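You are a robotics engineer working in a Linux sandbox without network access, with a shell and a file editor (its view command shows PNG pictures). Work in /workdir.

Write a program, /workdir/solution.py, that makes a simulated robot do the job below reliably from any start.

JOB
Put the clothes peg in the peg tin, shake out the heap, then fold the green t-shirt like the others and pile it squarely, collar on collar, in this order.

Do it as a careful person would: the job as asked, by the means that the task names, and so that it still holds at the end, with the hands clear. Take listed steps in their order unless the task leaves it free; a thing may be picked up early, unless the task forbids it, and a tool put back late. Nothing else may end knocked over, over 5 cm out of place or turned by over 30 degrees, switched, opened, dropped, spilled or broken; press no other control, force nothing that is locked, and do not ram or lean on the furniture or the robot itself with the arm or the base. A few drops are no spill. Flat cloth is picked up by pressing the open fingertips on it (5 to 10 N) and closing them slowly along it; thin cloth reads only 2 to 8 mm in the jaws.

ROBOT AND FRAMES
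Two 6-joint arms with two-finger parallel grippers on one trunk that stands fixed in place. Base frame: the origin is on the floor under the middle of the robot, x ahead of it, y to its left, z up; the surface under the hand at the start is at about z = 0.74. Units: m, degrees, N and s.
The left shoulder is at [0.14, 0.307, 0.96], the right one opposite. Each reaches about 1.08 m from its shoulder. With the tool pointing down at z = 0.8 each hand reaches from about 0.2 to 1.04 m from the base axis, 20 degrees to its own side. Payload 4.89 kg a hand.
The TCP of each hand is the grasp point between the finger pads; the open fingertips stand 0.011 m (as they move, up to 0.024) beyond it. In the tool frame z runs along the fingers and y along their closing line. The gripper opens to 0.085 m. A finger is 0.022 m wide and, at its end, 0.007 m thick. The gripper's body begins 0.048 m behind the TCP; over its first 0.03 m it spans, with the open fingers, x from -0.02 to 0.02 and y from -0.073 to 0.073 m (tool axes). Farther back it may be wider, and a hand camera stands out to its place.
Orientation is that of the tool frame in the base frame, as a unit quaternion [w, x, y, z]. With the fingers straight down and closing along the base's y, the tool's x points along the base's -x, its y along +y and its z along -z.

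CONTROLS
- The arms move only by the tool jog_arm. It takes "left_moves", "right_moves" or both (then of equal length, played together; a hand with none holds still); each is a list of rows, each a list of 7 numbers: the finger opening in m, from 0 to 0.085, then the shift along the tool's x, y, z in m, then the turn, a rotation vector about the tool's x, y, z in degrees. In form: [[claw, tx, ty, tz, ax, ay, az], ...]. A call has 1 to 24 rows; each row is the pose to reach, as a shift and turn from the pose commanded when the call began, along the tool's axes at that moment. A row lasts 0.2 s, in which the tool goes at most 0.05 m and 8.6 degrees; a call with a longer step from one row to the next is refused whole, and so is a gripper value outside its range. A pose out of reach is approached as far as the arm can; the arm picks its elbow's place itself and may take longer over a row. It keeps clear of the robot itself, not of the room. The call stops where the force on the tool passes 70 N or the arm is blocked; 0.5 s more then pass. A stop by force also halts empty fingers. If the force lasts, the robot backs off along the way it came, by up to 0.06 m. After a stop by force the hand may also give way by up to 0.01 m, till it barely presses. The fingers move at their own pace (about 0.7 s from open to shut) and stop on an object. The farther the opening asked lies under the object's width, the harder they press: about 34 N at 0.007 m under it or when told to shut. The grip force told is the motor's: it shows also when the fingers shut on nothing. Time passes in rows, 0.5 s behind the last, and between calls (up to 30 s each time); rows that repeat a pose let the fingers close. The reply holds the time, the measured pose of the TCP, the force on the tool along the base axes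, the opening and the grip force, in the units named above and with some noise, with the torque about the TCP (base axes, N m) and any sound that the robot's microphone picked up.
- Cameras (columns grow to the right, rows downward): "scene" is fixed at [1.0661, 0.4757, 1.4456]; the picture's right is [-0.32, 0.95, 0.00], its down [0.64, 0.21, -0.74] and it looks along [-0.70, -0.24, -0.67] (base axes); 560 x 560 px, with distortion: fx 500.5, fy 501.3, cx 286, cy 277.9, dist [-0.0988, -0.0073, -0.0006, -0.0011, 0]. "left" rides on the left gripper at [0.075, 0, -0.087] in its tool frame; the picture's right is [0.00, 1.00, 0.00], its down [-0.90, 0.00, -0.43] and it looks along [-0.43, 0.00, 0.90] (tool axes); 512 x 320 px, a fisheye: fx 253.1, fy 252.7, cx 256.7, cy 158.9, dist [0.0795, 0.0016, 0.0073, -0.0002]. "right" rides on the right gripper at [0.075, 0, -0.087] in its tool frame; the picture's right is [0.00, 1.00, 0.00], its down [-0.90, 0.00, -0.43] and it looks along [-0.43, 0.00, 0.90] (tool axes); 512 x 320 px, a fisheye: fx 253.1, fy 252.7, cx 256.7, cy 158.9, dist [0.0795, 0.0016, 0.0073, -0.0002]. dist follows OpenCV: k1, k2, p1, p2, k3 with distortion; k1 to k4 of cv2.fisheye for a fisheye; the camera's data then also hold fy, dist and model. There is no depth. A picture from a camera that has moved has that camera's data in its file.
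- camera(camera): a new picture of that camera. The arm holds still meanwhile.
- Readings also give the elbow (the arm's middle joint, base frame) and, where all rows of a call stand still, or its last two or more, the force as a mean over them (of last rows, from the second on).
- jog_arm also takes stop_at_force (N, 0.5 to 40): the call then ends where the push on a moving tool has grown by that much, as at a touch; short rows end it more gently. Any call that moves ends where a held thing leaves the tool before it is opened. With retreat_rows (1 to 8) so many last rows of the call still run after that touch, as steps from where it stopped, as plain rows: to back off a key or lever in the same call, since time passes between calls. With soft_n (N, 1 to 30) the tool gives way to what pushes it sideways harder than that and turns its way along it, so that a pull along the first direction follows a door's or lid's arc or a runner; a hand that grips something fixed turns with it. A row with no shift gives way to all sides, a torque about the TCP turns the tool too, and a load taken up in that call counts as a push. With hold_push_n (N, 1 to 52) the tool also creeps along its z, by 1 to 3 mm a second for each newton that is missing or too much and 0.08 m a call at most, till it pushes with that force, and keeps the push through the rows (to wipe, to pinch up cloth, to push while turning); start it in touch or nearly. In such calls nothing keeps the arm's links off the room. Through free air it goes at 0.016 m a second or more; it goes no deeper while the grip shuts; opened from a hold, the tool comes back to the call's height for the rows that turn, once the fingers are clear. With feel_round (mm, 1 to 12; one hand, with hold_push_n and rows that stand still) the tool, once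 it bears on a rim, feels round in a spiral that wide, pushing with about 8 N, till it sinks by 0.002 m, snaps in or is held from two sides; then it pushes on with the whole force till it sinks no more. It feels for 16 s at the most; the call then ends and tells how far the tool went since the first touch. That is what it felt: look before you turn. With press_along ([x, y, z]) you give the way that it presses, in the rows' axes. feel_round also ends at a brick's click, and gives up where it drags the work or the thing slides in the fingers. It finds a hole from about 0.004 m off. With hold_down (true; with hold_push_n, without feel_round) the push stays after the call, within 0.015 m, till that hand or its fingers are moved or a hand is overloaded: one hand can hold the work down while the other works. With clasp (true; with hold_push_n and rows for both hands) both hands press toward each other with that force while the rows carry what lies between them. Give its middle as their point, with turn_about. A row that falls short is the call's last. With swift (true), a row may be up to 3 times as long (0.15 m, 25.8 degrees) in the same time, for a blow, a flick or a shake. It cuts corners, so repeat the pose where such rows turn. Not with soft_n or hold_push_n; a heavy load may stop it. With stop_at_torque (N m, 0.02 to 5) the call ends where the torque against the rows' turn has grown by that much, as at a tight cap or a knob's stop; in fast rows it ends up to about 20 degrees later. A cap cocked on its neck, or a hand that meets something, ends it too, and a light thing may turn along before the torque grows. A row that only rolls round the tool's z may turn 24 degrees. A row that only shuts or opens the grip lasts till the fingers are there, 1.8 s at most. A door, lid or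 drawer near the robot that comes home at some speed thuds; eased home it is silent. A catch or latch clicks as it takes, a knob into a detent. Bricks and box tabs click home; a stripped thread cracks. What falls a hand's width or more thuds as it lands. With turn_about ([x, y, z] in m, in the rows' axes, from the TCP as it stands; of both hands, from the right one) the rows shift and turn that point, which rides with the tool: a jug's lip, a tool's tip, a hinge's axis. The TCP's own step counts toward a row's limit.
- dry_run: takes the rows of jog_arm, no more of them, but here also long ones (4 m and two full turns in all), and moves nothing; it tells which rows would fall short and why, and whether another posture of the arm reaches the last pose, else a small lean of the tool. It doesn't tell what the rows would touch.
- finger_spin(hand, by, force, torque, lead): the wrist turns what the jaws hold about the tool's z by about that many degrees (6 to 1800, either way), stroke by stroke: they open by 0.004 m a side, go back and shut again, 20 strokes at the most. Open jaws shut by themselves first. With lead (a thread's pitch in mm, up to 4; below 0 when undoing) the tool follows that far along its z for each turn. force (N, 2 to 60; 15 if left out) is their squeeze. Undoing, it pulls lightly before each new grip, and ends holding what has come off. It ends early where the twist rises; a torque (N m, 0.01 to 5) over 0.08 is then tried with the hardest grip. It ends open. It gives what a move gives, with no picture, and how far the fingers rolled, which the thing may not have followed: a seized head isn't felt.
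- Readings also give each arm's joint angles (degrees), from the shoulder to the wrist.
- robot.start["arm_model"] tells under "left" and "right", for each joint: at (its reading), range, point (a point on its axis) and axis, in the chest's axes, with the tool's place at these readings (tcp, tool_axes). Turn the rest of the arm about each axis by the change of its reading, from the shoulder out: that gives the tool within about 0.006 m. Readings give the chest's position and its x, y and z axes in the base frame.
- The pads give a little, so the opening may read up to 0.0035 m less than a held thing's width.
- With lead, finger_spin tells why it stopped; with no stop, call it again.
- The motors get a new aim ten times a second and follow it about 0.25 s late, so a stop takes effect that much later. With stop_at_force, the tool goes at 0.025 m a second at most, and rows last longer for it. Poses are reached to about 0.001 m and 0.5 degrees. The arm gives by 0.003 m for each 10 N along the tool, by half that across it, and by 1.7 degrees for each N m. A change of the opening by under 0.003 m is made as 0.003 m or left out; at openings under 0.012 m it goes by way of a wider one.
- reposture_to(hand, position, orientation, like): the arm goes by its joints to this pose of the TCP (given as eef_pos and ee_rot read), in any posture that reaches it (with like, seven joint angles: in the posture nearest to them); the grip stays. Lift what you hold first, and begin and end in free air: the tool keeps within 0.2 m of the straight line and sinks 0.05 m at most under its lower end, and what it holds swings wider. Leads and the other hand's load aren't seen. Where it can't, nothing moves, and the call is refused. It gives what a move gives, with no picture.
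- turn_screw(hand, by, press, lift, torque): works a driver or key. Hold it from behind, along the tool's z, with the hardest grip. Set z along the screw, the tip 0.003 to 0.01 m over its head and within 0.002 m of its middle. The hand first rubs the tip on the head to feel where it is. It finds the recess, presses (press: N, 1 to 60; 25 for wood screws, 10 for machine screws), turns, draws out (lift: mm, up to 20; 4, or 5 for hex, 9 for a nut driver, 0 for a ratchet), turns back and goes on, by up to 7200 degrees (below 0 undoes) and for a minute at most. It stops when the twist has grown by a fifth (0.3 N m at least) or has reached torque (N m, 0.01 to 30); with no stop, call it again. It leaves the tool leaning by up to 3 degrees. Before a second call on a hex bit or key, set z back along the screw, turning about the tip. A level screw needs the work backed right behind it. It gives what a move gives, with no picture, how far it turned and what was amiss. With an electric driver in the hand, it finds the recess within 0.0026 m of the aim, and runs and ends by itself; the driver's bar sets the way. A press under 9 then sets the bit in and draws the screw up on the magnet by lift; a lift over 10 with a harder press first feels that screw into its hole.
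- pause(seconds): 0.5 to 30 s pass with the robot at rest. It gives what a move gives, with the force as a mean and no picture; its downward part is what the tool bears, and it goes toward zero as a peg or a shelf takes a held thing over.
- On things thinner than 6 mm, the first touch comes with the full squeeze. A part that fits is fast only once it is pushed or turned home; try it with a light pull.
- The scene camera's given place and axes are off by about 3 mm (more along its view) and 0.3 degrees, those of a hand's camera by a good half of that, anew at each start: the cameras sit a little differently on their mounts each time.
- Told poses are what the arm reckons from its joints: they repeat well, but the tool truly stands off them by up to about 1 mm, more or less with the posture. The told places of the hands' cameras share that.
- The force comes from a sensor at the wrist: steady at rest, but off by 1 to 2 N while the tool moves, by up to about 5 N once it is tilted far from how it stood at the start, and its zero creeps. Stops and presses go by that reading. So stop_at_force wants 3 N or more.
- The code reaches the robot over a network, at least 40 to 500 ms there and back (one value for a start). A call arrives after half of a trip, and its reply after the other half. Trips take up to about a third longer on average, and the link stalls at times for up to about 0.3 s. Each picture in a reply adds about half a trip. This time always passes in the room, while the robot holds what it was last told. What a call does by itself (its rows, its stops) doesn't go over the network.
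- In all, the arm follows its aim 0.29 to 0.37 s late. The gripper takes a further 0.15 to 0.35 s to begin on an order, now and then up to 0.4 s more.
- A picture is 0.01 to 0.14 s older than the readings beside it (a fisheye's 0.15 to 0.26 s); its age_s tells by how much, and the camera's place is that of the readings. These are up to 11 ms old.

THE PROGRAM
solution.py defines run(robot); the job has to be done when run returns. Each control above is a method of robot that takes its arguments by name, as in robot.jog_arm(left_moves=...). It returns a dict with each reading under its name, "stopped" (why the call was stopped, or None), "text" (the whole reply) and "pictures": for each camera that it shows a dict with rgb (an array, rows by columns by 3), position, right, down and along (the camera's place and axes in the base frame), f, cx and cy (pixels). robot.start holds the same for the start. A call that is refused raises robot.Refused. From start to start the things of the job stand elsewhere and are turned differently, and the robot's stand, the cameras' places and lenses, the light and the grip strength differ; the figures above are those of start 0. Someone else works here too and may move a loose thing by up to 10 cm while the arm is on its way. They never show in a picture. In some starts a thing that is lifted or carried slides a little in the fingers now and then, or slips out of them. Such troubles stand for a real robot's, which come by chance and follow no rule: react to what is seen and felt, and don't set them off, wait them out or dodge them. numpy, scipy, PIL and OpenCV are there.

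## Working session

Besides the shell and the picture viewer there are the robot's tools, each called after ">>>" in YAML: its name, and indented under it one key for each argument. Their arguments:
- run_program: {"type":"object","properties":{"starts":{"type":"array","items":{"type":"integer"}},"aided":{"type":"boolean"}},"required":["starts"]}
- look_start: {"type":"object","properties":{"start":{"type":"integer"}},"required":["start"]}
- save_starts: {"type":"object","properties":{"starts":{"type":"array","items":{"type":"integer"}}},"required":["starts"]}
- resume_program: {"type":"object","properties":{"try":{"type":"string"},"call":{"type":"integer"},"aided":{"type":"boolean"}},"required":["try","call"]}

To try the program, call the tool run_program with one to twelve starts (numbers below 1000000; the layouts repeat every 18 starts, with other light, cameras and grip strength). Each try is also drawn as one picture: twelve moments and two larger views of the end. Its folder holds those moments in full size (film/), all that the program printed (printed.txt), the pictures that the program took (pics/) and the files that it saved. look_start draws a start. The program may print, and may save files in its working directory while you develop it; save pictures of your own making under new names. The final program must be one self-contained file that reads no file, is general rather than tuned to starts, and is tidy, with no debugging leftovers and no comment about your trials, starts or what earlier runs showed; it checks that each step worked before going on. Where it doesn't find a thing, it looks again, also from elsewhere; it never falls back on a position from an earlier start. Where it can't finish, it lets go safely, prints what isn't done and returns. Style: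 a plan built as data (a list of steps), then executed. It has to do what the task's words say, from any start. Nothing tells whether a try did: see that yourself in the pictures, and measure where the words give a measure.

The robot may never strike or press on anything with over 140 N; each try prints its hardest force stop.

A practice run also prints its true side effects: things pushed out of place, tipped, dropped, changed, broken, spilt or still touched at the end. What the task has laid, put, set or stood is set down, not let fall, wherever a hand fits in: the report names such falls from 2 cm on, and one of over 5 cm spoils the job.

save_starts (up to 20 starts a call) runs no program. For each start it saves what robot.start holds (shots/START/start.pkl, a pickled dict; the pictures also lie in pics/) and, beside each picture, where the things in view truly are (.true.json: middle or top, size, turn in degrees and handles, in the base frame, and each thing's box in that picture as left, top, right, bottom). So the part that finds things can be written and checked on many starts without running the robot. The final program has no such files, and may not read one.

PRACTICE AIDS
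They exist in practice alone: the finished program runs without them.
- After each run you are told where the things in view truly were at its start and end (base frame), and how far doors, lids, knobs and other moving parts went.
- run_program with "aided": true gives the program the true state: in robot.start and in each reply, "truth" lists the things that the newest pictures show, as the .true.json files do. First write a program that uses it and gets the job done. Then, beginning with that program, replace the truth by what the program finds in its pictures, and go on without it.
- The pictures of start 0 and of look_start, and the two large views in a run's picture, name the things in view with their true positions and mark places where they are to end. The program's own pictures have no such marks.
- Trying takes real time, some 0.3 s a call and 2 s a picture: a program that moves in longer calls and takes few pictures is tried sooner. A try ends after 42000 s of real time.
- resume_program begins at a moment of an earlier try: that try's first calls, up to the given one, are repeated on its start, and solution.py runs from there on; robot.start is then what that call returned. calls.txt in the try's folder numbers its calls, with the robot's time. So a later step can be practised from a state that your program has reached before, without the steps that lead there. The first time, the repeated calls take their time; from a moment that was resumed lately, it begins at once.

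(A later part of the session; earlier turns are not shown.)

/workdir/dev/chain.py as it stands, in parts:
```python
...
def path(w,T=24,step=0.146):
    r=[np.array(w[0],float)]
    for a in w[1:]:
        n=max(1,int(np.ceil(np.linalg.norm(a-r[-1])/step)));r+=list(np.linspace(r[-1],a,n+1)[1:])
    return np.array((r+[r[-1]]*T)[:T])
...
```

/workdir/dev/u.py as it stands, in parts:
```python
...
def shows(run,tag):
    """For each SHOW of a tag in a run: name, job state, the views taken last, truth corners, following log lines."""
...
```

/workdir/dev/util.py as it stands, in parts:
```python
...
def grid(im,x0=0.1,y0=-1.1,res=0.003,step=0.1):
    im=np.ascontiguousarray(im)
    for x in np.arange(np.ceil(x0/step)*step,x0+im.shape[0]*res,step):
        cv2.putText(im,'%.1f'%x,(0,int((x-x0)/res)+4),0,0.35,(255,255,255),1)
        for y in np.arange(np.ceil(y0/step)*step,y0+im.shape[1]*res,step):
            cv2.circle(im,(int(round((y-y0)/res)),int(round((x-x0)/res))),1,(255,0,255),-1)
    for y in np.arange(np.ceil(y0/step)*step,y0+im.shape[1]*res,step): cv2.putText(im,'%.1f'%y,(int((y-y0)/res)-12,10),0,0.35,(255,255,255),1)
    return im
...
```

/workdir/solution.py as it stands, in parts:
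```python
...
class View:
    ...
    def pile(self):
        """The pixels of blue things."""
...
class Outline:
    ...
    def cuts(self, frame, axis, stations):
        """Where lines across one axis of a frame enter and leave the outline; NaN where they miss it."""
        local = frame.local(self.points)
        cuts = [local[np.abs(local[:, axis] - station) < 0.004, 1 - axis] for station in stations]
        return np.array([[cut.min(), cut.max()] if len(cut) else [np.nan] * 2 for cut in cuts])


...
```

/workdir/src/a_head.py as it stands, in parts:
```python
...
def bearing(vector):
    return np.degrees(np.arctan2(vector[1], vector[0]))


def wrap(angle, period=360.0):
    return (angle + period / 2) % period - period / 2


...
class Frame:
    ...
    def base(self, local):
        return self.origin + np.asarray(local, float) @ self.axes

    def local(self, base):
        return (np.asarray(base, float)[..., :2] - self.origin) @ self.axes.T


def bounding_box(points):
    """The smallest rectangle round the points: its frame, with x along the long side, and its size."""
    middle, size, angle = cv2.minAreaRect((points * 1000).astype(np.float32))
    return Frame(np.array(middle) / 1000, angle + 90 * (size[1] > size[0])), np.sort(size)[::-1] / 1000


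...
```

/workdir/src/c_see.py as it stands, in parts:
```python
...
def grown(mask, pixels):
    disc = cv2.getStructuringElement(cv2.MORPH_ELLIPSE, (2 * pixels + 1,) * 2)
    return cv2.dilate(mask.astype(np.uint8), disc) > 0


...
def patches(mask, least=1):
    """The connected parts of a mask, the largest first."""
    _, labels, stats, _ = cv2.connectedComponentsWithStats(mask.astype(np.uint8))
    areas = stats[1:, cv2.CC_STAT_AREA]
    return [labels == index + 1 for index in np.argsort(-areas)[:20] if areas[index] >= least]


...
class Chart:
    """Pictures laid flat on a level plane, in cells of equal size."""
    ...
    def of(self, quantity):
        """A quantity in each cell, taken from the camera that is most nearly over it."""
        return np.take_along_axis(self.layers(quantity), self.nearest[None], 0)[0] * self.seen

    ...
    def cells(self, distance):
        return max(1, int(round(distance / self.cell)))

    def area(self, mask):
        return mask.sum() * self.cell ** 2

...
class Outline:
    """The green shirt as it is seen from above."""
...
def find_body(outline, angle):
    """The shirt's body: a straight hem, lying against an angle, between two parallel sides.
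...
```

```bash
cd /workdir && cat dev/build.py dev/hook.py dev/res.py dev/nopeg.py dev/sum.sh dev/u.py dev/prt.py; ls runs | tail -30
```

```text
import glob,sys,re
def source(dbg=True):
    s=''.join(open(f).read() for f in sorted(glob.glob('/workdir/src/*.py')))
    if not dbg: s=''.join(l for l in s.splitlines(True) if not l.rstrip().endswith('#dbg'))
    return s
if __name__=='__main__':
    if sys.argv[1:]==['final']: s=source(False)
    else: s=source()+open('/workdir/dev/hook.py').read()+''.join(open(f).read() for f in sys.argv[1:])
    open('/workdir/solution.py','w').write(s);compile(s,'solution.py','exec');print(len(s.splitlines()),'lines')


import time as _time, pickle as _pickle, traceback as _tb
np.set_printoptions(precision=3, suppress=True, linewidth=200)
_L = {'f': None, 'n': 0, 't0': _time.time(), 'k': 0, 'limit': 4200, 'states': [], 'shirt': None}
class _TimeUp(BaseException): pass
def DBG(*a):
    if _L['f'] is None: _L['f'] = open('log.txt', 'w')
    print(*[round(float(x), 4) if isinstance(x, (float, np.floating)) else x for x in a], file=_L['f'], flush=True)
def _plain(v):
    if isinstance(v, Frame): return f'Frame({v.origin.round(5).tolist()},{v.angle:.3f})'
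    if isinstance(v, tuple) and hasattr(v, '_fields'): return type(v).__name__ + '(' + ','.join(_plain(x) for x in v) + ')'
    if isinstance(v, np.ndarray): return f'np.array({v.round(5).tolist()})' if v.size < 400 else 'None'
    if isinstance(v, (float, np.floating)): return f'{v:.5f}'
    if isinstance(v, (bool, np.bool_)): return str(bool(v))
    if isinstance(v, dict): return '{' + ','.join(f'{k!r}:{_plain(x)}' for k, x in v.items()) + '}'
    if isinstance(v, (list, tuple)): return '[' + ','.join(_plain(x) for x in v) + ']'
    return repr(v) if isinstance(v, (int, str, type(None))) else 'None'
def STEP(name, job):
    DBG(f'== STEP {name} after call {_L["n"]}')
    st = {k: v for k, v in vars(job).items() if k not in ('robot', 'arms')}
    with open('states.txt', 'a') as f:
        print(_L['n'], name, _plain(st), _plain(job.table), _plain(job.arms.opening), _plain({h: r.as_quat() for h, r in job.arms.wished.items()}), sep='\t', file=f)
def SHOW(tag, ch, peg=None, tin=None, pile=None, mask=None, dots=(), lines=()):
    im = np.ascontiguousarray(np.dstack([ch.of(lambda v: v.rgb[..., k]) for k in range(3)]).astype(np.uint8))
    def px(p): q = (np.asarray(p)[:2] - ch.corner) / ch.cell; return (int(round(q[1])), int(round(q[0])))
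    def poly(pts, col): cv2.polylines(im, [np.array([px(p) for p in pts])], False, col, 1)
    def box(f, l, w, col): poly(f.base(np.array([[0, 0], [1, 0], [1, 1], [-1, 1], [-1, -1], [1, -1], [1, 0]]) * [l / 2, w / 2]), col)
    if mask is not None: cv2.drawContours(im, cv2.findContours(mask.astype(np.uint8), cv2.RETR_LIST, cv2.CHAIN_APPROX_NONE)[0], -1, (255, 0, 0), 1)
    if peg: box(peg, .074, .015, (0, 0, 255))
    if tin: box(tin, .1, .1, (0, 0, 255))
    if pile: box(pile.frame, pile.length, pile.width, (255, 0, 255))
    for l in lines: poly(l, (0, 255, 255))
    for d in dots: cv2.circle(im, px(d), 3, (255, 0, 255), -1)
    sh = _L.get('shirt')
    if sh and mask is not None:
        for k, c in enumerate(sh['own_corners'] + [sh['neck']]):
            cv2.putText(im, 'HHSSN'[k], px(c), 0, 0.4, (255, 255, 0), 1); cv2.circle(im, px(c), 1, (255, 255, 0), -1)
        cv2.putText(im, str(sh['lies_open']), (3, im.shape[0] - 5), 0, 0.5, (255, 0, 0), 2)
    _L['k'] += 1
    cv2.imwrite(f's{_L["k"]:02d}_{tag}.png', im[:, :, ::-1])
    DBG(f'   show s{_L["k"]:02d}_{tag}', *[_plain(x) for x in (peg, tin, pile) if x])
class _Spy:
    def __init__(s, r): s.r = r; s.start = r.start; s.Refused = r.Refused
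    def __getattr__(s, name):
        def call(**k):
            if _time.time() - _L['t0'] > _L['limit']: raise _TimeUp()
            l = getattr(s.r, name)(**k); _L['n'] += 1
            head = f"{_L['n']:3d}[{_time.time() - _L['t0']:4.0f}|{l.get('time_s', 0):5.1f}]"
            if name == 'camera':
                sh = [x for x in l.get('truth') or [] if 'green' in x['name']]
                _L['shirt'] = sh[0] if sh else _L.get('shirt')
                DBG(head, 'pic', k['camera'], *([str(sh[0][q]).replace(' ', '') for q in ('own_corners', 'neck', 'lies_open', 'top_z')] if sh else []))
                with open('truth.txt', 'a') as f: print(_L['n'], l.get('truth'), file=f)
            elif 'left_eef_pos' in l:
                extra = [x for x in l['text'].split('\n') if x and not x.startswith(('time_s', 'left_', 'right_', 'chest', 'left joints', 'right joints'))]
                hs = [h for h in HANDS if k.get(h + '_moves')] or HANDS
                DBG(head, len(k.get(hs[0] + '_moves') or []), ''.join(q[:2] for q in k if 'moves' not in q),
                    *[f"{h[0]}:{np.array(l[h + '_eef_pos'])} F{np.round(l[h + '_ft_force']).astype(int)} g{l[h + '_finger_gap'] * 1000:.1f}" for h in hs], ' | '.join(extra)[:230])
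            else: DBG(head, name, l['text'][:130].replace('\n',' '))
            return l
        return call
_run = run
def run(robot):
    try: _run(_Spy(robot))
    except _TimeUp: DBG('TIME UP')
    except Exception: DBG(_tb.format_exc())
    DBG('END')
_STATES = []
def RESUME(job):
    """When resumed, take up the state whose call left the hands where they are now."""
    if not job.robot.start.get('time_s'): return 0
    best = min(_STATES, key=lambda s: abs(s[0] - job.robot.start['time_s']))
    DBG('RESUME', best[0], job.robot.start['time_s'], best[1])
    _L['n'] = best[6]; vars(job).update(best[2]); job.arms.table = best[3]; job.arms.opening = best[4]
    job.arms.wished = {h: Rotation.from_quat(q) for h, q in best[5].items()}
    return [best[1] in s.name for s in PLAN].index(True)
"""python3 dev/res.py 009_start8:137 ... [extra.py]: debug build that can be resumed at these step starts."""
import sys,os
out=[];extra=[]
for a in sys.argv[1:]:
    if a.endswith('.py'): extra.append(a);continue
    t,c,*name=a.split(':');c=int(c)
    calls={int(l.split()[0]):float(l.split()[1]) for l in open(f'/workdir/runs/{t}/calls.txt') if l.split()[0].isdigit()}
    S=[l.rstrip('\n').split('\t') for l in open(f'/workdir/runs/{t}/states.txt')]
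    s=[x for x in S if int(x[0])<=c][-1]
    out.append(f"({calls[c]},{(name[0] if name else s[1])!r},{s[2]},{s[3]},{s[4]},{s[5]},{c})");print(t,c,calls[c],s[0],s[1])
open('/tmp/states.py','w').write('_STATES=['+',\n'.join(out)+']\n')
os.system('python3 /workdir/dev/build.py /tmp/states.py '+' '.join(extra))

def _nopeg(job):
    job.arms.table = job.pile_top - 0.038; job.mark_lane()
PLAN[2] = Step("put the peg in the tin", _nopeg, _nopeg)
_L['limit'] = 5000
for d in "$@"; do echo "## $d $(grep -o '^ *[0-9]*\[[^]]*\]' $d/log.txt | grep -v ' 0.0\]' | tail -1)"; grep -E "^(== STEP|SETBACK|hang|hem|width|flat|half |lay|final|TIME|Traceback|[A-Za-z]*Error)" $d/log.txt | grep -v "STEP \(find\|meas\|put\)" | sed -E 's/== STEP (.{1,9}).* after call /[\1 /; s/Body\(Frame\([^)]*\),/B(/; s/([0-9]\.[0-9]{3})[0-9]+/\1/g; s/a move was cut short: //; s/; the commanded.*//; s/  +/ /g' | cut -c1-110 | tr '\n' ';' ; echo; done
import sys,json,pickle,glob,os,time
sys.path.insert(0,'/workdir/dev')
from util import loadpic,save,tile,label
import build
def DBG(*a): pass
def SHOW(*a,**k): pass
exec(compile(build.source(),'src','exec'))
np.set_printoptions(precision=3,suppress=True,linewidth=200)
def truth(s):
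    T={}
    for c in ['scene','left','right']:
        for t in json.load(open(f'/workdir/shots/{s}/pics/000_{c}.true.json'))['things']:
            if 'centre' in t:T[t['name']]=t
    return T
def rgb(ch): return np.ascontiguousarray(np.dstack([ch.of(lambda v:v.rgb[...,k]) for k in range(3)]).astype(np.uint8))
def px(ch,p): q=(np.asarray(p)[:2]-ch.corner)/ch.cell; return (int(round(q[1])),int(round(q[0])))
def poly(im,ch,pts,col=(255,0,0),closed=False): cv2.polylines(im,[np.array([px(ch,p) for p in pts])],closed,col,1)
def box(im,ch,f,l,w,col=(255,0,0)): poly(im,ch,f.base(np.array([[1,0],[0,0],[1,0],[1,1],[-1,1],[-1,-1],[1,-1]])*[l/2,w/2]),col,True)
import re,ast,types
def shows(run,tag):
    """For each SHOW of a tag in a run: name, job state, the views taken last, truth corners, following log lines."""
    d='/workdir/runs/'+run;P=[f for f in sorted(glob.glob(d+'/pics/*.png')) if '/000_' not in f]
    L=open(d+'/log.txt').read().split('\n');P=P[len(P)-sum(' pic ' in l for l in L):]
    S=[l.split('\t') for l in open(d+'/states.txt')];J=types.SimpleNamespace(**eval(S[-1][2]),table=float(S[-1][3]));F=[];C=None
    for i,l in enumerate(L):
        if ' pic ' in l:
            F.append(P[len(F)]);m=re.search(r'pic (\w+) (\[\[\S*) (\S*)',l)
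            if m: C=np.array(ast.literal_eval(m[2])+[ast.literal_eval(m[3])])
        if re.search(r'show s\d+_'+tag,l):
            yield l.split()[1],J,[View(loadpic(f),True,J.tints.get(f[:-4].split('_')[-1])) for f in F[-2:]],C,L[i+1:i+8]
from u import *
for run in sorted(os.path.basename(d) for d in glob.glob('/workdir/runs/009_*')+glob.glob('/workdir/runs/010_*')+glob.glob('/workdir/runs/013_*')):
  for tag in ('flat','half'):
    for name,J,V,C,after in shows(run,tag):
        o=Outline(Chart(V,J.table+0.005,J.bench.base([0.38,0]),np.array([0.52,0.65])))
        ch=o.chart;inner=o.depths>0.008
        b=ch.of(lambda v:v.blueness+v.greenness);y=np.median(b[inner])-b
        P=patches(grown(inner&(y>0.8),3),20)
        if not P: continue
        pts=ch.grid[P[0]&(y>0.8)];f,size=bounding_box(pts);m=pts.mean(0);d=np.linalg.svd(pts-m,full_matrices=False)[2][0]
        F=Frame(f.origin,bearing(d)+90);F=Frame(F.base([F.local(m)[0],0]),F.angle)
        if F.local(C[4])[0]<0: F=Frame(F.origin,F.angle+180)
        st=np.linspace(-.12,.12,49);e=o.cuts(F,1,st)
        print(run[1:3],run[9:],name,'max %.2f'%y[inner].max(),size,'N',F.local(C[4]),'peaks',np.array([np.nanmax(e[st<0,1]),np.nanmax(e[st>0,1])]),'end %.3f'%np.nanmedian(e[:,0]),'sides',o.cuts(F,0,[-0.095 if tag=='flat' else -0.05])[0])
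006_start8
006_start9
009_start0
009_start1
009_start14
009_start3
009_start6
009_start8
010_start1
010_start14
010_start2
010_start3
010_start5
010_start7
011_start1
011_start10
011_start14
011_start3
012_start0
012_start12
012_start2
012_start4
012_start5
012_start9
013_start0
013_start12
013_start14
013_start2
013_start4
013_start9
```

```bash
cd /workdir && cat dev/fake.py dev/fakecloth.py dev/tr.py dev/mont.py; bash dev/sum.sh runs/013_start12 | cut -c1-220
```

```text
"""Kinematics-only stand-in with flat-picture cameras, to catch coding errors and reach problems before a slow try."""
import sys,pickle,json,numpy as np,os,glob,cv2
from scipy.spatial.transform import Rotation as Rot
sys.path.insert(0,'/workdir/dev')
import u
ns={}
exec(open('/workdir/dev/base.py').read()+open('/workdir/dev/kin.py').read(),ns)
class Fake:
    class Refused(Exception): pass
    def __init__(s,n):
        s.start=pickle.load(open(f'/workdir/shots/{n}/start.pkl','rb'))
        s.s=dict(s.start); s.s['text']=''
        d=(glob.glob(f'/workdir/runs/00[67]_start{n}')+[f'/workdir/runs/{"003" if n<12 else "005"}_start{n}'])[0]
        V=[u.View(u.loadpic([f for f in sorted(glob.glob(d+f'/pics/*{c}.png')) if '/000_' not in f][0])) for c in u.HANDS]
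        hp=u.truth(n)['green work t-shirt']['centre'][:2]
        for v in V: v.tints=u.find_heap(u.Chart([v],0.8,hp,0.3,0.005))[1]
        s.ch=u.Chart(V,0.775,[0.65,0],np.array([0.7,1.1]),0.002);s.tex=u.rgb(s.ch);s.polys=None;s.width=0.014
        m=u.grown(u.Outline(s.ch).mask,14);s.G=np.median(s.tex[u.shrunk(m,30)],0).tolist();s.bare=s.tex.copy();s.bare[m|(u.grown(s.ch.of(u.View.shirt)>.5,4))|((abs(s.ch.grid[...,1]-hp[1])<0.25)&(s.ch.grid[...,0]>hp[0]))]=np.median(s.tex[u.grown(m,5)&~m],0)
    def camera(s,camera):
        p=dict(s.start['pictures'][camera]);H,W=p['rgb'].shape[:2]
        if camera!='scene':
            r0=Rot.from_quat(np.roll(s.start[camera+'_ee_rot'],-1));r=Rot.from_quat(np.roll(s.s[camera+'_ee_rot'],-1))*r0.inv()
            p['position']=np.array(s.s[camera+'_eef_pos'])+r.apply(np.array(p['position'])-s.start[camera+'_eef_pos'])
            for k in ('right','down','along'):p[k]=r.apply(p[k])
        K=np.array([[p['f'],0,p['cx']],[0,p['fy'],p['cy']],[0,0,1.]]);g=np.stack(np.meshgrid(np.arange(W),np.arange(H)),-1).reshape(-1,1,2).astype(float)
        q=(cv2.undistortPoints if camera=='scene' else cv2.fisheye.undistortPoints)(g,K,np.array(p['dist'],float)).reshape(H,W,2)
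        d=np.dstack([q,np.ones((H,W))])@np.array([p['right'],p['down'],p['along']]);e=np.array(p['position'])
        z=0.775 if e[2]>1.07 else 0.75
        xy=e[:2]+d[...,:2]*((z-e[2])/np.minimum(d[...,2],-1e-3))[...,None];c=((xy-s.ch.corner)/s.ch.cell).astype(np.float32)
        p['rgb']=cv2.remap(s.tex if s.polys is None else s.bare,c[...,1],c[...,0],cv2.INTER_LINEAR)
        if s.polys is not None:
            v=u.View(p)
            for pts,col in s.polys(s):
                q=v.project(u.along_lines(np.vstack([pts,pts[:1]])));q=q[q[:,0]!=-99]
                if len(q)>2: cv2.fillPoly(p['rgb'],[np.round(q).astype(np.int32)],col)
        return {'pictures':{camera:p},'text':''}
    def dry_run(s,**k): return {'text':''}
    def pause(s,seconds): s.s['time_s']+=seconds; return dict(s.s)
    def jog_arm(s,left_moves=None,right_moves=None,swift=False,**k):
        s.s['text']='';s.s['stopped']=None
        if left_moves and right_moves: assert len(left_moves)==len(right_moves)
        assert not (swift and 'hold_push_n' in k)
        json.dumps([left_moves,right_moves,k])
        for h,m in (('left',left_moves),('right',right_moves)):
            if not m: continue
            assert len(m)<=24
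            p0=np.array(s.s[h+'_eef_pos']);r0=Rot.from_quat(np.roll(s.s[h+'_ee_rot'],-1));pp,pr=p0,r0
            for i,row in enumerate(m):
                assert 0<=row[0]<=0.085
                p=p0+r0.apply(row[1:4]);r=r0*Rot.from_rotvec(row[4:],degrees=True);f=3 if swift else 1
                assert np.linalg.norm(p-pp)<=0.05*f+1e-6 and np.degrees((pr.inv()*r).magnitude())<=8.6*f,(p,pp)
                a,b,c=ns['stretch'](h,p,r)
                if a>0.812 or a<0.2 or abs(b-90)>70 or abs(c)>172: s.s['text']+=f' REACH {h} row {i} {p.round(2)} {a:.3f} {b:.0f} {c:.0f}'
                pp,pr=p,r
                if 'stop_at_force' in k and (p[2]<0.765 or (left_moves and right_moves and np.linalg.norm(p-p0)>0.04)): s.s['stopped']='force';break
            s.s[h+'_eef_pos']=p.tolist();s.s[h+'_ee_rot']=np.roll(r.as_quat(),1).tolist();s.s[h+'_finger_gap']=max(row[0],s.width);n=len(m)
        s.s['time_s']+=0.2*n+0.9
        return dict(s.s)
if __name__=='__main__':
    os.makedirs('/tmp/fk',exist_ok=True);os.chdir('/tmp/fk')
    for n in sys.argv[1:]:
        os.system('rm -f /tmp/fk/*')
        g={};exec(compile(open('/workdir/solution.py').read(),'/workdir/solution.py','exec'),g);f=Fake(int(n))
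        if os.path.exists('/workdir/dev/fakecloth.py'): exec(open('/workdir/dev/fakecloth.py').read(),g);g['fake_cloth'](f)
        g['run'](f)
        L=open('log.txt').read().split('\n');os.system(f'cp log.txt /tmp/fk_{n}.txt')
        print('#',n);print('\n'.join(l[:16]+l[l.find('REACH'):][:110] if 'REACH' in l else l for l in L if 'REACH' in l or 'SETBACK' in l))
        if any('Traceback' in l for l in L): print('\n'.join(l[:170] for l in L[-12:]))
def fake_cloth(f):
    import inspect,os
    half=np.array([[0,.24],[.43,.24],[.42,.29],[.55,.3],[.62,.214],[.68,.078],[.652,0]]);T=np.vstack([half,half[::-1]*[1,-1]])
    G=f.G;st={'n':0,'flat':0}
    def polys(f):
        fr={x.function:x.frame.f_locals for x in inspect.stack()[:12]};job=fr['view']['self'];A=job.arms;B=job.bench
        def flat(p,z=0.005): return np.c_[p,np.full(len(p),job.table+z)]
        if 'grab_heap' in fr: return [(flat(B.base(SQUARE*0.2+[0.26,0])),G)]
        if 'hang' in fr:
            st['n']+=1;p=A.position[fr['hang']['hand']];L=0.45 if st['n']==1 else 0.8
            return [(p+np.array([[0,0,0],[.1,0,-L/2],[0,0,-L],[-.1,0,-L/2]]),G)]
        if 'trail' in fr:
            st['t']=st.get('t',0)+1;far=fr['trail']['far']
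            if st['t']>2: return [(flat(Frame(B.base([far,0]),B.angle+170).base(np.minimum(T,[.4,1]))),G)]
            return [(flat(B.base([[far,.2*SIDE[fr['trail']['hand']]],[.05,.3],[.05,-.3]])),G)]
        if 'see_trailed' in fr: return [(flat(Frame(fr['see_trailed']['near'],B.angle+90*SIDE[fr['see_trailed']['hand']]).base([[0,0],[-.25,.25],[-.25,-.25]])),G)]
        if 'spread' in fr:
            st['flat']+=1
            F=Frame(B.base([0.05,0]),B.angle) if job.hem_side<0 else Frame(B.base([min(0.72,job.depth_of(0.92 if st['flat']<0 else 1.02)),0]),B.angle+180)
            return [(flat(F.base(T)),G)]+[(flat(F.base(SQUARE*[.02,.16]+[.41,0])),(230,230,220))]*(st['flat']>2 or os.environ.get('P')=='-1')
        if 'see_half' in fr: return [(flat(job.half.base(np.maximum(T-[.32,0],[0,-1]))),G)]
        if 'check_pile' in fr: return [(flat(job.pile_corners(),0.05),G)]
        return []
    global lies_in_tin
    def lies_in_tin(*a): f.polys=polys;f.width=0.004;return True
    td=Arms.touch_down
    Arms.touch_down=lambda s,h,d: 0.78 if h=='right' else td(s,h,d)
import sys,ast
def rows(run):
    for l in open(f'/workdir/runs/{run}/truth.txt'):
        n,t=l.split(' ',1);yield int(n),ast.literal_eval(t) or []
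if __name__=='__main__':
  for run in sys.argv[2:]:
    last=None
    for n,T in rows(run):
        for t in T:
            if t['name']==sys.argv[1] and 'centre' in t:
                v=(t['centre'],t.get('turn',t.get('turn_deg')))
                if v!=last: print(run,n,v)
                last=v
import sys,glob,cv2,numpy as np,os
def mont(files,out,cols=3,w=512,h=320):
    ims=[]
    for f in files:
        im=cv2.imread(f)
        if f.endswith(('_flat.png','_half.png')): im=im[20:390,90:430]
        if f.endswith('_tip.png') and len(im)==300: im=im[20:240,40:260]
        if f.endswith('_tip.png') and len(im)==360: im=im[50:280,65:295]
        if f.endswith('_tip.png') and len(im)==320: im=im[60:240,70:250]
        if f.endswith('_trail.png'): im=im[:240,20:300]
        if f.endswith('_final.png') and len(im)==450: im=im[110:340,95:375]
        s=min(w/im.shape[1],h/im.shape[0])
        im=cv2.resize(im,None,fx=s,fy=s,interpolation=cv2.INTER_AREA if s<1 else cv2.INTER_CUBIC)
        c=np.zeros((h,w,3),np.uint8); c[:im.shape[0],:im.shape[1]]=im[:h,:w]
        lab=f.replace('runs/','').replace('pics/','').replace('.png','').replace('_start',':').replace('.jpg','')
        cv2.putText(c,lab,(3,14),0,0.45,(0,0,0),3);cv2.putText(c,lab,(3,14),0,0.45,(255,255,255),1)
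        ims.append(c)
    while len(ims)%cols: ims.append(np.zeros((h,w,3),np.uint8))
    cv2.imwrite(out,np.vstack([np.hstack(ims[i:i+cols]) for i in range(0,len(ims),cols)]))
if __name__=='__main__':
    mont(sys.argv[4:],'/workdir/dev/v.png',int(sys.argv[1]),int(sys.argv[2]),int(sys.argv[3]))
## runs/013_start12 150[5033|351.6]
[take the 11;hang 0.49;hang 0.75;[take it b 30;hem? 0.252 0.074;width 0.573;hem? 0.446 0.023;width 0.425;[shake it 53;flat 0.822 0.84 False B(0.446,-0.006,0.633,0.006);width 0.429;flat 0.776 0.79 False B(0.442,0.022,0.62
```

```bash
cd /workdir && bash dev/sum.sh runs/013_start{0,2,4,9,12,14}; python3 dev/mont.py 6 266 290 runs/013_start*/s*_flat.png runs/013_start*/s*_half.png; ls runs/013_start12
```

```text
## runs/013_start0 129[5057|351.4]
[take the 11;hang 0.445;hang 0.63;[take it b 30;hem? 0.328 0.048;width 0.683;hem? 0.456 0.015;width 0.443;[shake it 53;flat 0.745 0.74 False B(0.457,-0.028,0.613,0.022);width 0.431;flat 0.743 0.74 False B(0.464,-0.060,0.604,0.014);width 0.438;flat 0.806 0.8 True B(0.440,-0.035,0.615,0.029);width 0.393;flat 0.844 0.78 True B(0.420,-0.047,0.680,0.021);width 0.387;flat 0.762 0.76 True B(0.401,-0.033,0.680,0.023);SETBACK the shirt doesn't come to lie open;[take the 106;hang 0.46;hang 0.72;[take it b 127;TIME UP;
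## runs/013_start2 128[5057|359.2]
[take the 11;hang 0.355;hang 0.765;[take it b 30;hem? 0.334 0.050;width 0.600;hem? 0.446 0.044;width 0.703;hem? 0.333 0.056;width 0.556;hem? 0.211 0.081;width 0.623;hem? 0.422 0.028;width 0.410;[shake it 80;flat 0.717 0.73 True B(0.420,-0.059,0.609,0.015);width 0.423;flat 0.774 0.78 True B(0.440,-0.014,0.625,0.015);width 0.451;flat 0.815 0.83 True B(0.445,0.002,0.646,0.017);[fold it i 107;half place 1 0.029 [0.27 0.04] -40.0 [12 16 10 1] [0.022 0.026 0.034 0.047];[fold its 113;half 0.382 [-0.226 0.228] 0.008 -0.022 0.006;lay 0.0 0 -0.017 0 0.0 0;TIME UP;
## runs/013_start4 104[5053|329.3]
[take the 11;hang 0.365;hang 0.725;[take it b 30;hem? 0.334 0.053;width 0.573;hem? 0.443 0.039;width 0.749;hem? 0.327 0.055;width 0.531;hem? 0.071 0.066;width 0.626;hem? 0.451 0.036;width 0.727;hem? 0.338 0.062;width 0.547;hem? 0.233 0.078;width 0.663;SETBACK the hands don't find the hem;[take the 97;TIME UP;
## runs/013_start9 140[5045|343.4]
[take the 11;hang 0.37;hang 0.725;[take it b 30;hem? 0.319 0.047;width 0.579;hem? 0.403 0.046;width 0.518;hem? 0.413 0.026;width 0.402;[shake it 62;flat 0.730 0.74 True B(0.388,-0.089,0.624,0.016);width 0.371;flat 0.702 0.71 True B(0.386,-0.157,0.680,0.018);width 0.390;flat 0.697 0.71 True B(0.383,-0.138,0.680,0.009);width 0.396;flat 0.714 0.73 True B(0.387,-0.139,0.680,0.011);SETBACK the shirt doesn't come to lie open;[take the 103;hang 0.41;hang 0.74;[take it b 124;hem? 0.333 0.057;width 0.693;hem? 0.454 0.023;TIME UP;
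## runs/013_start12 150[5033|351.6]
[take the 11;hang 0.49;hang 0.75;[take it b 30;hem? 0.252 0.074;width 0.573;hem? 0.446 0.023;width 0.425;[shake it 53;flat 0.822 0.84 False B(0.446,-0.006,0.633,0.006);width 0.429;flat 0.776 0.79 False B(0.442,0.022,0.627,0.019);width 0.428;flat 0.814 0.82 True B(0.440,0.074,0.680,0.021);width 0.407;flat 0.891 0.87 True B(0.456,-0.026,0.680,0.012);[fold it i 92;half place -1 0.039 [0.51 0.04] 40.0 [12 10 25 1] [0.031 0.034 0.041 0.06 ];[fold its 98;half 0.345 [-0.244 0.233] -0.006 -0.013 0.007;lay 0.0 0 -0.017 0 0.0 0;[see that 114;final [-0.179 -0.141] [0.176 0.125] 0.175 0.134 0.054;lay 0.0 0 -0.022 0.015 0.006 0.010;final [-0.179 -0.128] [0.176 0.148] 0.175 0.134 0.051;lay 0.0 0 -0.022 0.015 0.012 -0.001;final [-0.179 -0.124] [0.18 0.136] 0.175 0.134 0.052;lay 0.0 0 -0.022 0.015 0.014 -0.002;TIME UP;
## runs/013_start14 112[5015|312.9]
[take the 11;hang 0.475;hang 0.63;[take it b 30;hem? 0.473 0.069;width 0.430;hem? 0.379 0.041;width 0.722;hem? 0.328 0.051;width 0.539;hem? 0.095 0.073;width 0.705;hem? 0.172 0.081;SETBACK the arm can't get there;[take the 75;hang 0.45;hang 0.75;[take it b 96;hem? 0.358 0.030;width 0.577;hem? 0.509 0.048;TIME UP;
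calls.txt
film
film.png
log.txt
pics
printed.txt
s01_things.png
s02_pile.png
s03_pile.png
s04_heap.png
s05_tip.png
s06_tip.png
s07_trail.png
s08_trail.png
s09_flat.png
s10_flat.png
s11_flat.png
s12_flat.png
s13_pile.png
s14_half.png
s15_final.png
s16_final.png
s17_final.png
solution.py
states.txt
truth.txt
```

View /workdir/dev/v.png

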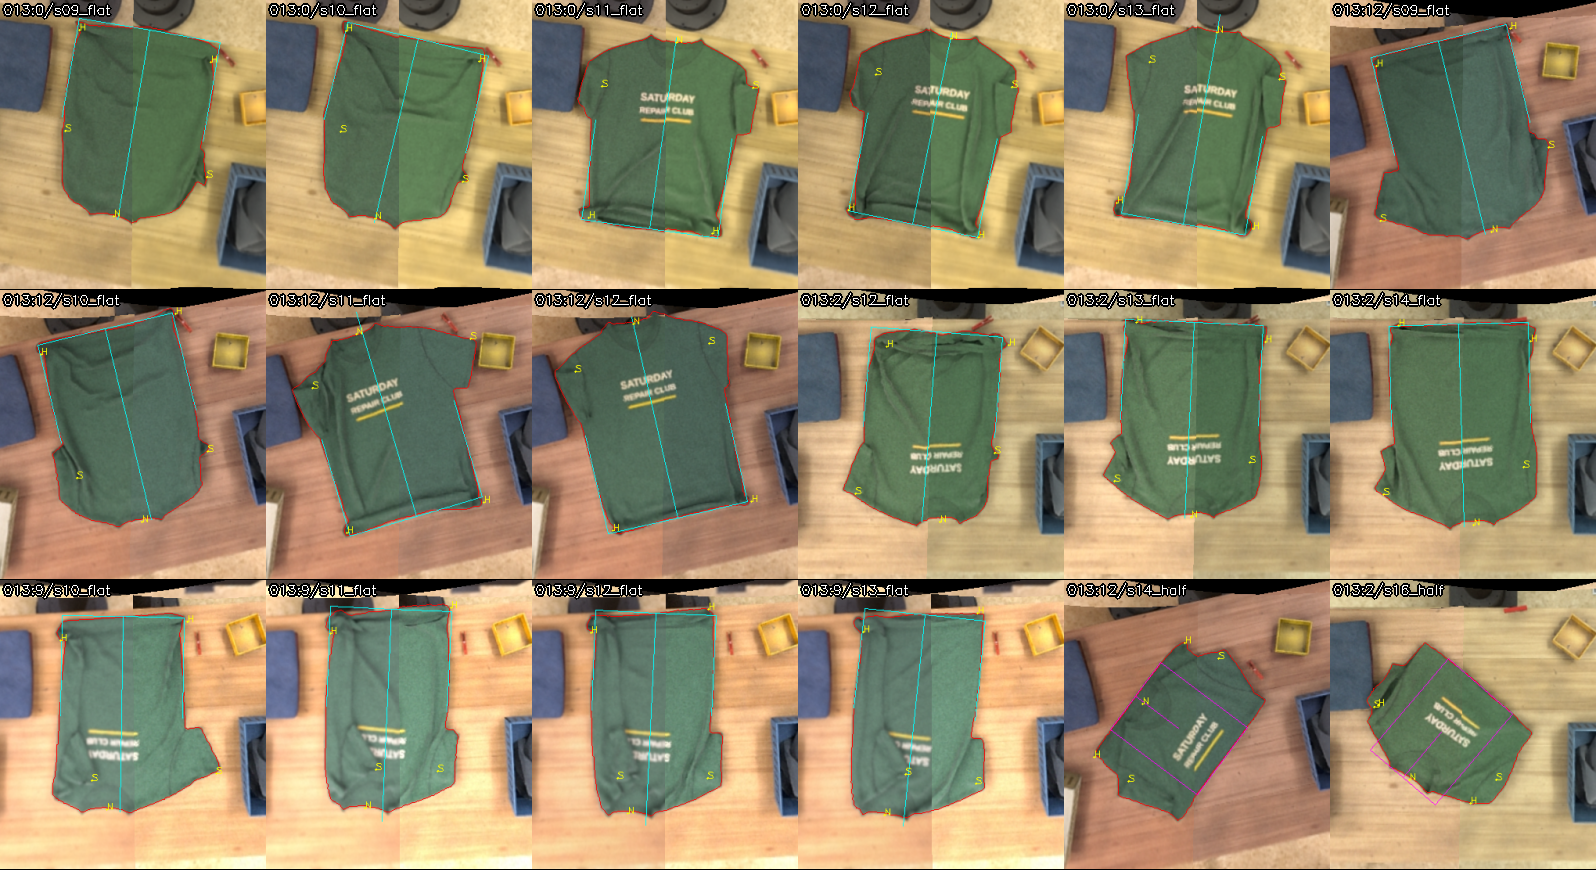

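```bash
cd /workdir && cat > dev/prt2.py <<'E'
from u import *
for run in sorted(os.path.basename(d) for d in glob.glob('/workdir/runs/009_*')+glob.glob('/workdir/runs/010_*')+glob.glob('/workdir/runs/013_*')):
    for name,J,V,C,after in shows(run,'flat'):
        o=Outline(Chart(V,J.table+0.005,J.bench.base([0.38,0]),np.array([0.52,0.65])))
        ch=o.chart
        body=find_body(o,bearing(C[4]-C[:2].mean(0)))
        if not body: continue
        lightness=ch.of(lambda v:v.lightness);inner=o.depths>0.012
        disc=cv2.getStructuringElement(cv2.MORPH_ELLIPSE,(ch.cells(0.05),)*2)
        bg=np.maximum(cv2.morphologyEx(lightness,cv2.MORPH_OPEN,disc),np.median(lightness[inner]))
        m=inner&(lightness>bg+0.45)
        P=patches(grown(m,ch.cells(0.018)))
        if not P: print(run[1:3],run[9:],name[:3],'-');continue
        m=m&P[0];l=body.frame.local(ch.grid[m]);mid=(l.min(0)+l.max(0))/2
        f,size=bounding_box(ch.grid[m])
        print(run[1:3],run[9:],name[:3],'a%.0f'%(ch.area(m)*1e4),mid,np.ptp(l,axis=0),size,'ang %.1f'%wrap(f.angle-90-body.frame.angle,180),'skew %.1f'%-np.degrees(body.skew),'N',body.frame.local(C[4])-mid,'reach %.3f'%(body.reach-mid[0]) if body.reach!=.68 else '')
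E
python3 dev/prt2.py; grep -B12 -A1 SETBACK runs/013_start14/log.txt | cut -c1-260
```

```text
09 0 s15 -
09 0 s16 -
09 0 s22 -
09 14 s21 -
09 14 s27 a1 [0.384 0.098] [0.005 0.015] [0.015 0.005] ang 0.0 skew -1.7 N [-0.006 -0.044] 
09 14 s28 -
09 14 s29 a89 [0.406 0.005] [0.095 0.171] [0.169 0.096] ang 2.0 skew -3.8 N [0.22  0.008] reach 0.230
09 6 s25 -
09 8 s21 a26 [ 0.418 -0.017] [0.047 0.162] [0.165 0.041] ang 7.3 skew 2.9 N [ 0.019 -0.039] 
09 8 s22 a82 [0.446 0.   ] [0.098 0.167] [0.169 0.093] ang 3.6 skew 1.5 N [0.219 0.001] reach 0.232
10 1 s15 -
10 1 s16 a64 [0.396 0.015] [0.09  0.154] [0.15  0.088] ang 3.8 skew 0.8 N [0.182 0.03 ] 
10 1 s17 a78 [0.409 0.006] [0.093 0.165] [0.165 0.092] ang 1.3 skew -2.7 N [ 0.198 -0.004] reach 0.215
10 1 s18 a85 [0.423 0.009] [0.096 0.169] [0.169 0.094] ang 1.2 skew -2.8 N [ 0.196 -0.007] reach 0.214
10 14 s14 -
10 14 s15 a91 [0.422 0.021] [0.097 0.175] [0.175 0.092] ang -2.8 skew 0.4 N [ 0.191 -0.037] reach 0.200
10 14 s21 -
10 2 s14 -
10 2 s15 a68 [ 0.383 -0.002] [0.098 0.147] [0.153 0.091] ang 4.9 skew -3.5 N [ 0.211 -0.013] reach 0.228
10 2 s20 -
10 2 s21 a83 [ 0.4   -0.038] [0.098 0.172] [0.17  0.094] ang -2.4 skew -6.7 N [ 0.203 -0.022] 
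10 2 s22 a82 [ 0.418 -0.036] [0.1   0.169] [0.168 0.092] ang -4.7 skew -10.1 N [ 0.207 -0.033] 
10 2 s23 a84 [ 0.421 -0.031] [0.095 0.171] [0.171 0.094] ang -1.1 skew -6.7 N [ 0.211 -0.021] 
10 3 s19 -
10 3 s20 a85 [0.418 0.02 ] [0.099 0.164] [0.166 0.093] ang 3.5 skew 8.4 N [ 0.102 -0.022] reach 0.136
10 3 s21 a85 [0.428 0.002] [0.098 0.16 ] [0.161 0.094] ang 2.5 skew 6.6 N [ 0.082 -0.01 ] reach 0.098
10 3 s22 a87 [ 0.432 -0.005] [0.096 0.163] [0.163 0.094] ang 1.5 skew 4.6 N [0.07  0.005] 
10 3 s23 a88 [ 0.438 -0.003] [0.096 0.165] [0.165 0.096] ang -1.5 skew 0.9 N [0.069 0.007] reach 0.087
10 5 s17 -
10 5 s18 a87 [ 0.297 -0.042] [0.124 0.177] [0.172 0.091] ang -14.3 skew -34.2 N [ 0.195 -0.063] 
10 5 s19 a90 [ 0.39  -0.021] [0.106 0.179] [0.176 0.09 ] ang -6.4 skew -13.2 N [ 0.204 -0.03 ] 
10 5 s20 a90 [ 0.391 -0.03 ] [0.111 0.177] [0.173 0.092] ang -8.3 skew -17.4 N [ 0.197 -0.037] 
10 5 s21 a93 [ 0.386 -0.029] [0.107 0.179] [0.175 0.093] ang -5.6 skew -13.8 N [ 0.202 -0.027] 
10 7 s18 a82 [0.419 0.002] [0.097 0.168] [0.171 0.093] ang -2.7 skew 5.0 N [0.206 0.008] reach 0.219
13 0 s09 -
13 0 s10 -
13 0 s11 a90 [ 0.389 -0.   ] [0.105 0.174] [0.174 0.096] ang 6.7 skew 2.0 N [ 0.212 -0.002] reach 0.227
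13 0 s12 a92 [ 0.4   -0.009] [0.102 0.179] [0.179 0.097] ang 3.3 skew 2.7 N [0.206 0.006] reach 0.223
13 0 s13 a85 [ 0.401 -0.013] [0.102 0.17 ] [0.166 0.097] ang 4.7 skew 1.9 N [0.221 0.015] 
13 12 s09 -
13 12 s10 -
13 12 s11 a90 [0.394 0.019] [0.098 0.172] [0.173 0.094] ang 3.4 skew -4.2 N [0.219 0.   ] 
13 12 s12 a89 [ 0.419 -0.001] [0.094 0.171] [0.171 0.093] ang 0.7 skew 1.6 N [0.217 0.002] reach 0.240
13 2 s12 a80 [0.403 0.031] [0.107 0.164] [0.166 0.095] ang 8.3 skew 3.5 N [0.202 0.027] reach 0.207
13 2 s13 a81 [0.405 0.018] [0.102 0.17 ] [0.172 0.095] ang 4.9 skew 0.8 N [ 0.218 -0.   ] reach 0.220
13 2 s14 a86 [0.414 0.011] [0.1   0.173] [0.173 0.095] ang 3.9 skew -0.1 N [0.23  0.019] reach 0.232
13 9 s10 a73 [ 0.411 -0.028] [0.096 0.163] [0.166 0.091] ang -3.4 skew 5.0 N [ 0.206 -0.016] reach 0.214
13 9 s11 a56 [ 0.426 -0.01 ] [0.099 0.149] [0.151 0.094] ang -2.8 skew 9.3 N [ 0.212 -0.047] 
13 9 s12 a57 [ 0.426 -0.004] [0.095 0.142] [0.143 0.093] ang -1.6 skew 8.0 N [ 0.218 -0.055] 
13 9 s13 a41 [ 0.433 -0.003] [0.095 0.132] [0.133 0.091] ang -1.9 skew 8.0 N [ 0.217 -0.06 ] 
 64[2957|175.9] 5 sw r:[ 0.769 -0.138  0.899] F[-2 -1  0] g4.9 
 65[3041|179.5] 10 sw l:[ 0.468 -0.086  1.48 ] F[ 1  0 -1] g4.3 r:[ 0.519 -0.437  1.484] F[-1  0  1] g4.3 
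 66[3250|187.7] 21 st l:[0.451 0.085 1.482] F[0 0 0] g3.2 r:[ 0.538 -0.614  1.482] F[-1  0 -2] g4.3 stopped in row 20 (right hand): the force on the tool changed by as much as was asked; the commanded pose now lies on the row's line, as far along as the tool g
width 0.7057
 67[3366|193.3] 19 sw l:[0.75  0.109 1.323] F[ 1 -1 -1] g0.0 r:[ 0.832 -0.565  1.322] F[-1 -1  0] g4.3 
 68[3493|198.7] 18  l:[ 0.343 -0.097  0.861] F[0 0 1] g0.0 r:[ 0.386 -0.473  0.864] F[ 0 -1 -1] g4.9 
 69[3578|202.0] 12 sw l:[ 0.574 -0.189  1.163] F[0 0 1] g85.3 r:[ 0.392 -0.523  0.873] F[-1  0  0] g4.3 
 70[3582|  0.0] pic left [[0.709,-0.63,0.758],[0.659,-0.61,0.739],[0.66,-0.475,0.739],[0.398,-0.543,0.847]] [0.7,-0.61,0.799] 0.21 0.871
hem? 0.1726 0.0814
   show s11_trail
trail left 0.48 [ 0.509 -0.261]
 71[3636|204.5] 10 sw l:[ 0.744 -0.424  0.928] F[ 3 -1 -2] g50.8 left hand out of reach, approached as far as the arm can: row 6 (row 6: joint 3 at its end (1 is at the shoulder); short by 0.082 m and 12.0 degrees)
SETBACK a move was cut short: the arm can't get there
 72[3669|206.0] 3  l:[ 0.744 -0.424  0.948] F[ 3 -1 -1] g50.8 r:[ 0.392 -0.522  0.963] F[0 0 0] g4.9 
```

```bash
cd /workdir && python3 dev/mont.py 6 262 262 $(for i in $(seq 0 17); do echo shots/$i/pics/000_scene.png; done)
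```

```text
(no output)
```

View /workdir/dev/v.png

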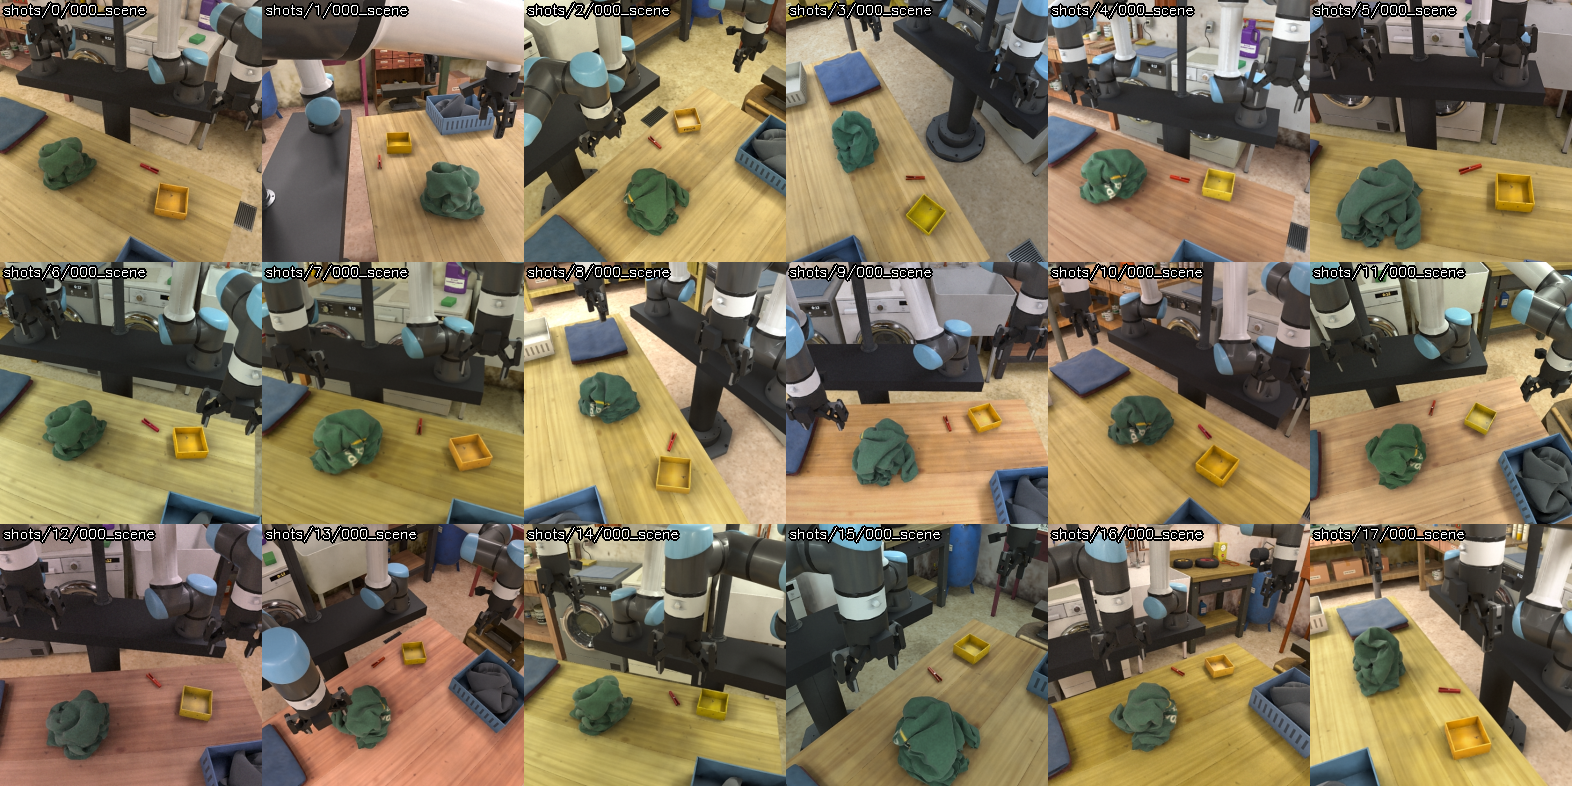

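```bash
cd /workdir && cat > dev/prt3.py <<'E'
from u import *
for run in sorted(os.path.basename(d) for d in glob.glob('/workdir/runs/009_*')+glob.glob('/workdir/runs/010_*')+glob.glob('/workdir/runs/013_*')):
    for name,J,V,C,after in shows(run,'half'):
        o=Outline(Chart(V,J.table+0.012,J.bench.base([0.38,0]),np.array([0.52,0.65])))
        ch=o.chart
        lightness=ch.of(lambda v:v.lightness);inner=o.depths>0.012
        disc=cv2.getStructuringElement(cv2.MORPH_ELLIPSE,(ch.cells(0.05),)*2)
        bg=np.maximum(cv2.morphologyEx(lightness,cv2.MORPH_OPEN,disc),np.median(lightness[inner]))
        m=inner&(lightness>bg+0.45)
        P=patches(grown(m,ch.cells(0.018)))
        m=m&P[0];l=J.half.local(ch.grid[m]);mid=(l.min(0)+l.max(0))/2
        f,size=bounding_box(ch.grid[m]);e=o.cuts(J.half,1,mid[1]+np.linspace(-.12,.12,25))
        print(run,name,mid,size,'ang %.1f'%wrap(f.angle-90-J.half.angle,180),'N',J.half.local(C[4])-mid,'fold %.3f top %.3f'%(np.median(e[:,0])-mid[0],e[:,1].max()-mid[0]),'H',J.half.local(C[:2]).ravel(), J.body.reach,J.pile.length)
        os.system(f'grep -h "fold = " runs/{run}/solution.py | head -1')
E
python3 dev/prt3.py; python3 dev/mont.py 4 400 400 runs/0{09,10,13}_*/s*_half.png runs/013_start12/s1[57]_final.png
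```

```text
        fold = SHIRT_LENGTH - self.pile.length - 0.008
        fold = body.reach - self.pile.length - 0.008
        fold = body.reach - self.pile.length - 0.008
        fold = body.reach - self.pile.length - 0.008
        fold = body.reach - self.pile.length - 0.008
009_start8 s24_half [ 0.11 -0.01] [0.172 0.091] ang 2.8 N [ 0.215 -0.003] fold -0.120 top 0.232 H [ 0.298  0.225  0.298 -0.23 ] 0.67932 0.35251
010_start1 s20_half [0.142 0.   ] [0.171 0.093] ang -0.1 N [ 0.195 -0.   ] fold -0.139 top 0.217 H [ 0.296  0.232  0.251 -0.217] 0.63741 0.35336
010_start7 s20_half [ 0.133 -0.003] [0.172 0.093] ang -2.3 N [0.203 0.001] fold -0.133 top 0.221 H [ 0.255  0.205  0.268 -0.18 ] 0.63815 0.35479
013_start12 s14_half [ 0.096 -0.003] [0.172 0.093] ang 0.7 N [0.216 0.008] fold -0.095 top 0.250 H [ 0.335  0.234  0.321 -0.232] 0.68 0.35176
013_start2 s16_half [0.123 0.007] [0.168 0.092] ang 2.1 N [0.229 0.013] fold -0.147 top 0.234 H [ 0.285  0.215  0.236 -0.21 ] 0.64608 0.35506
```

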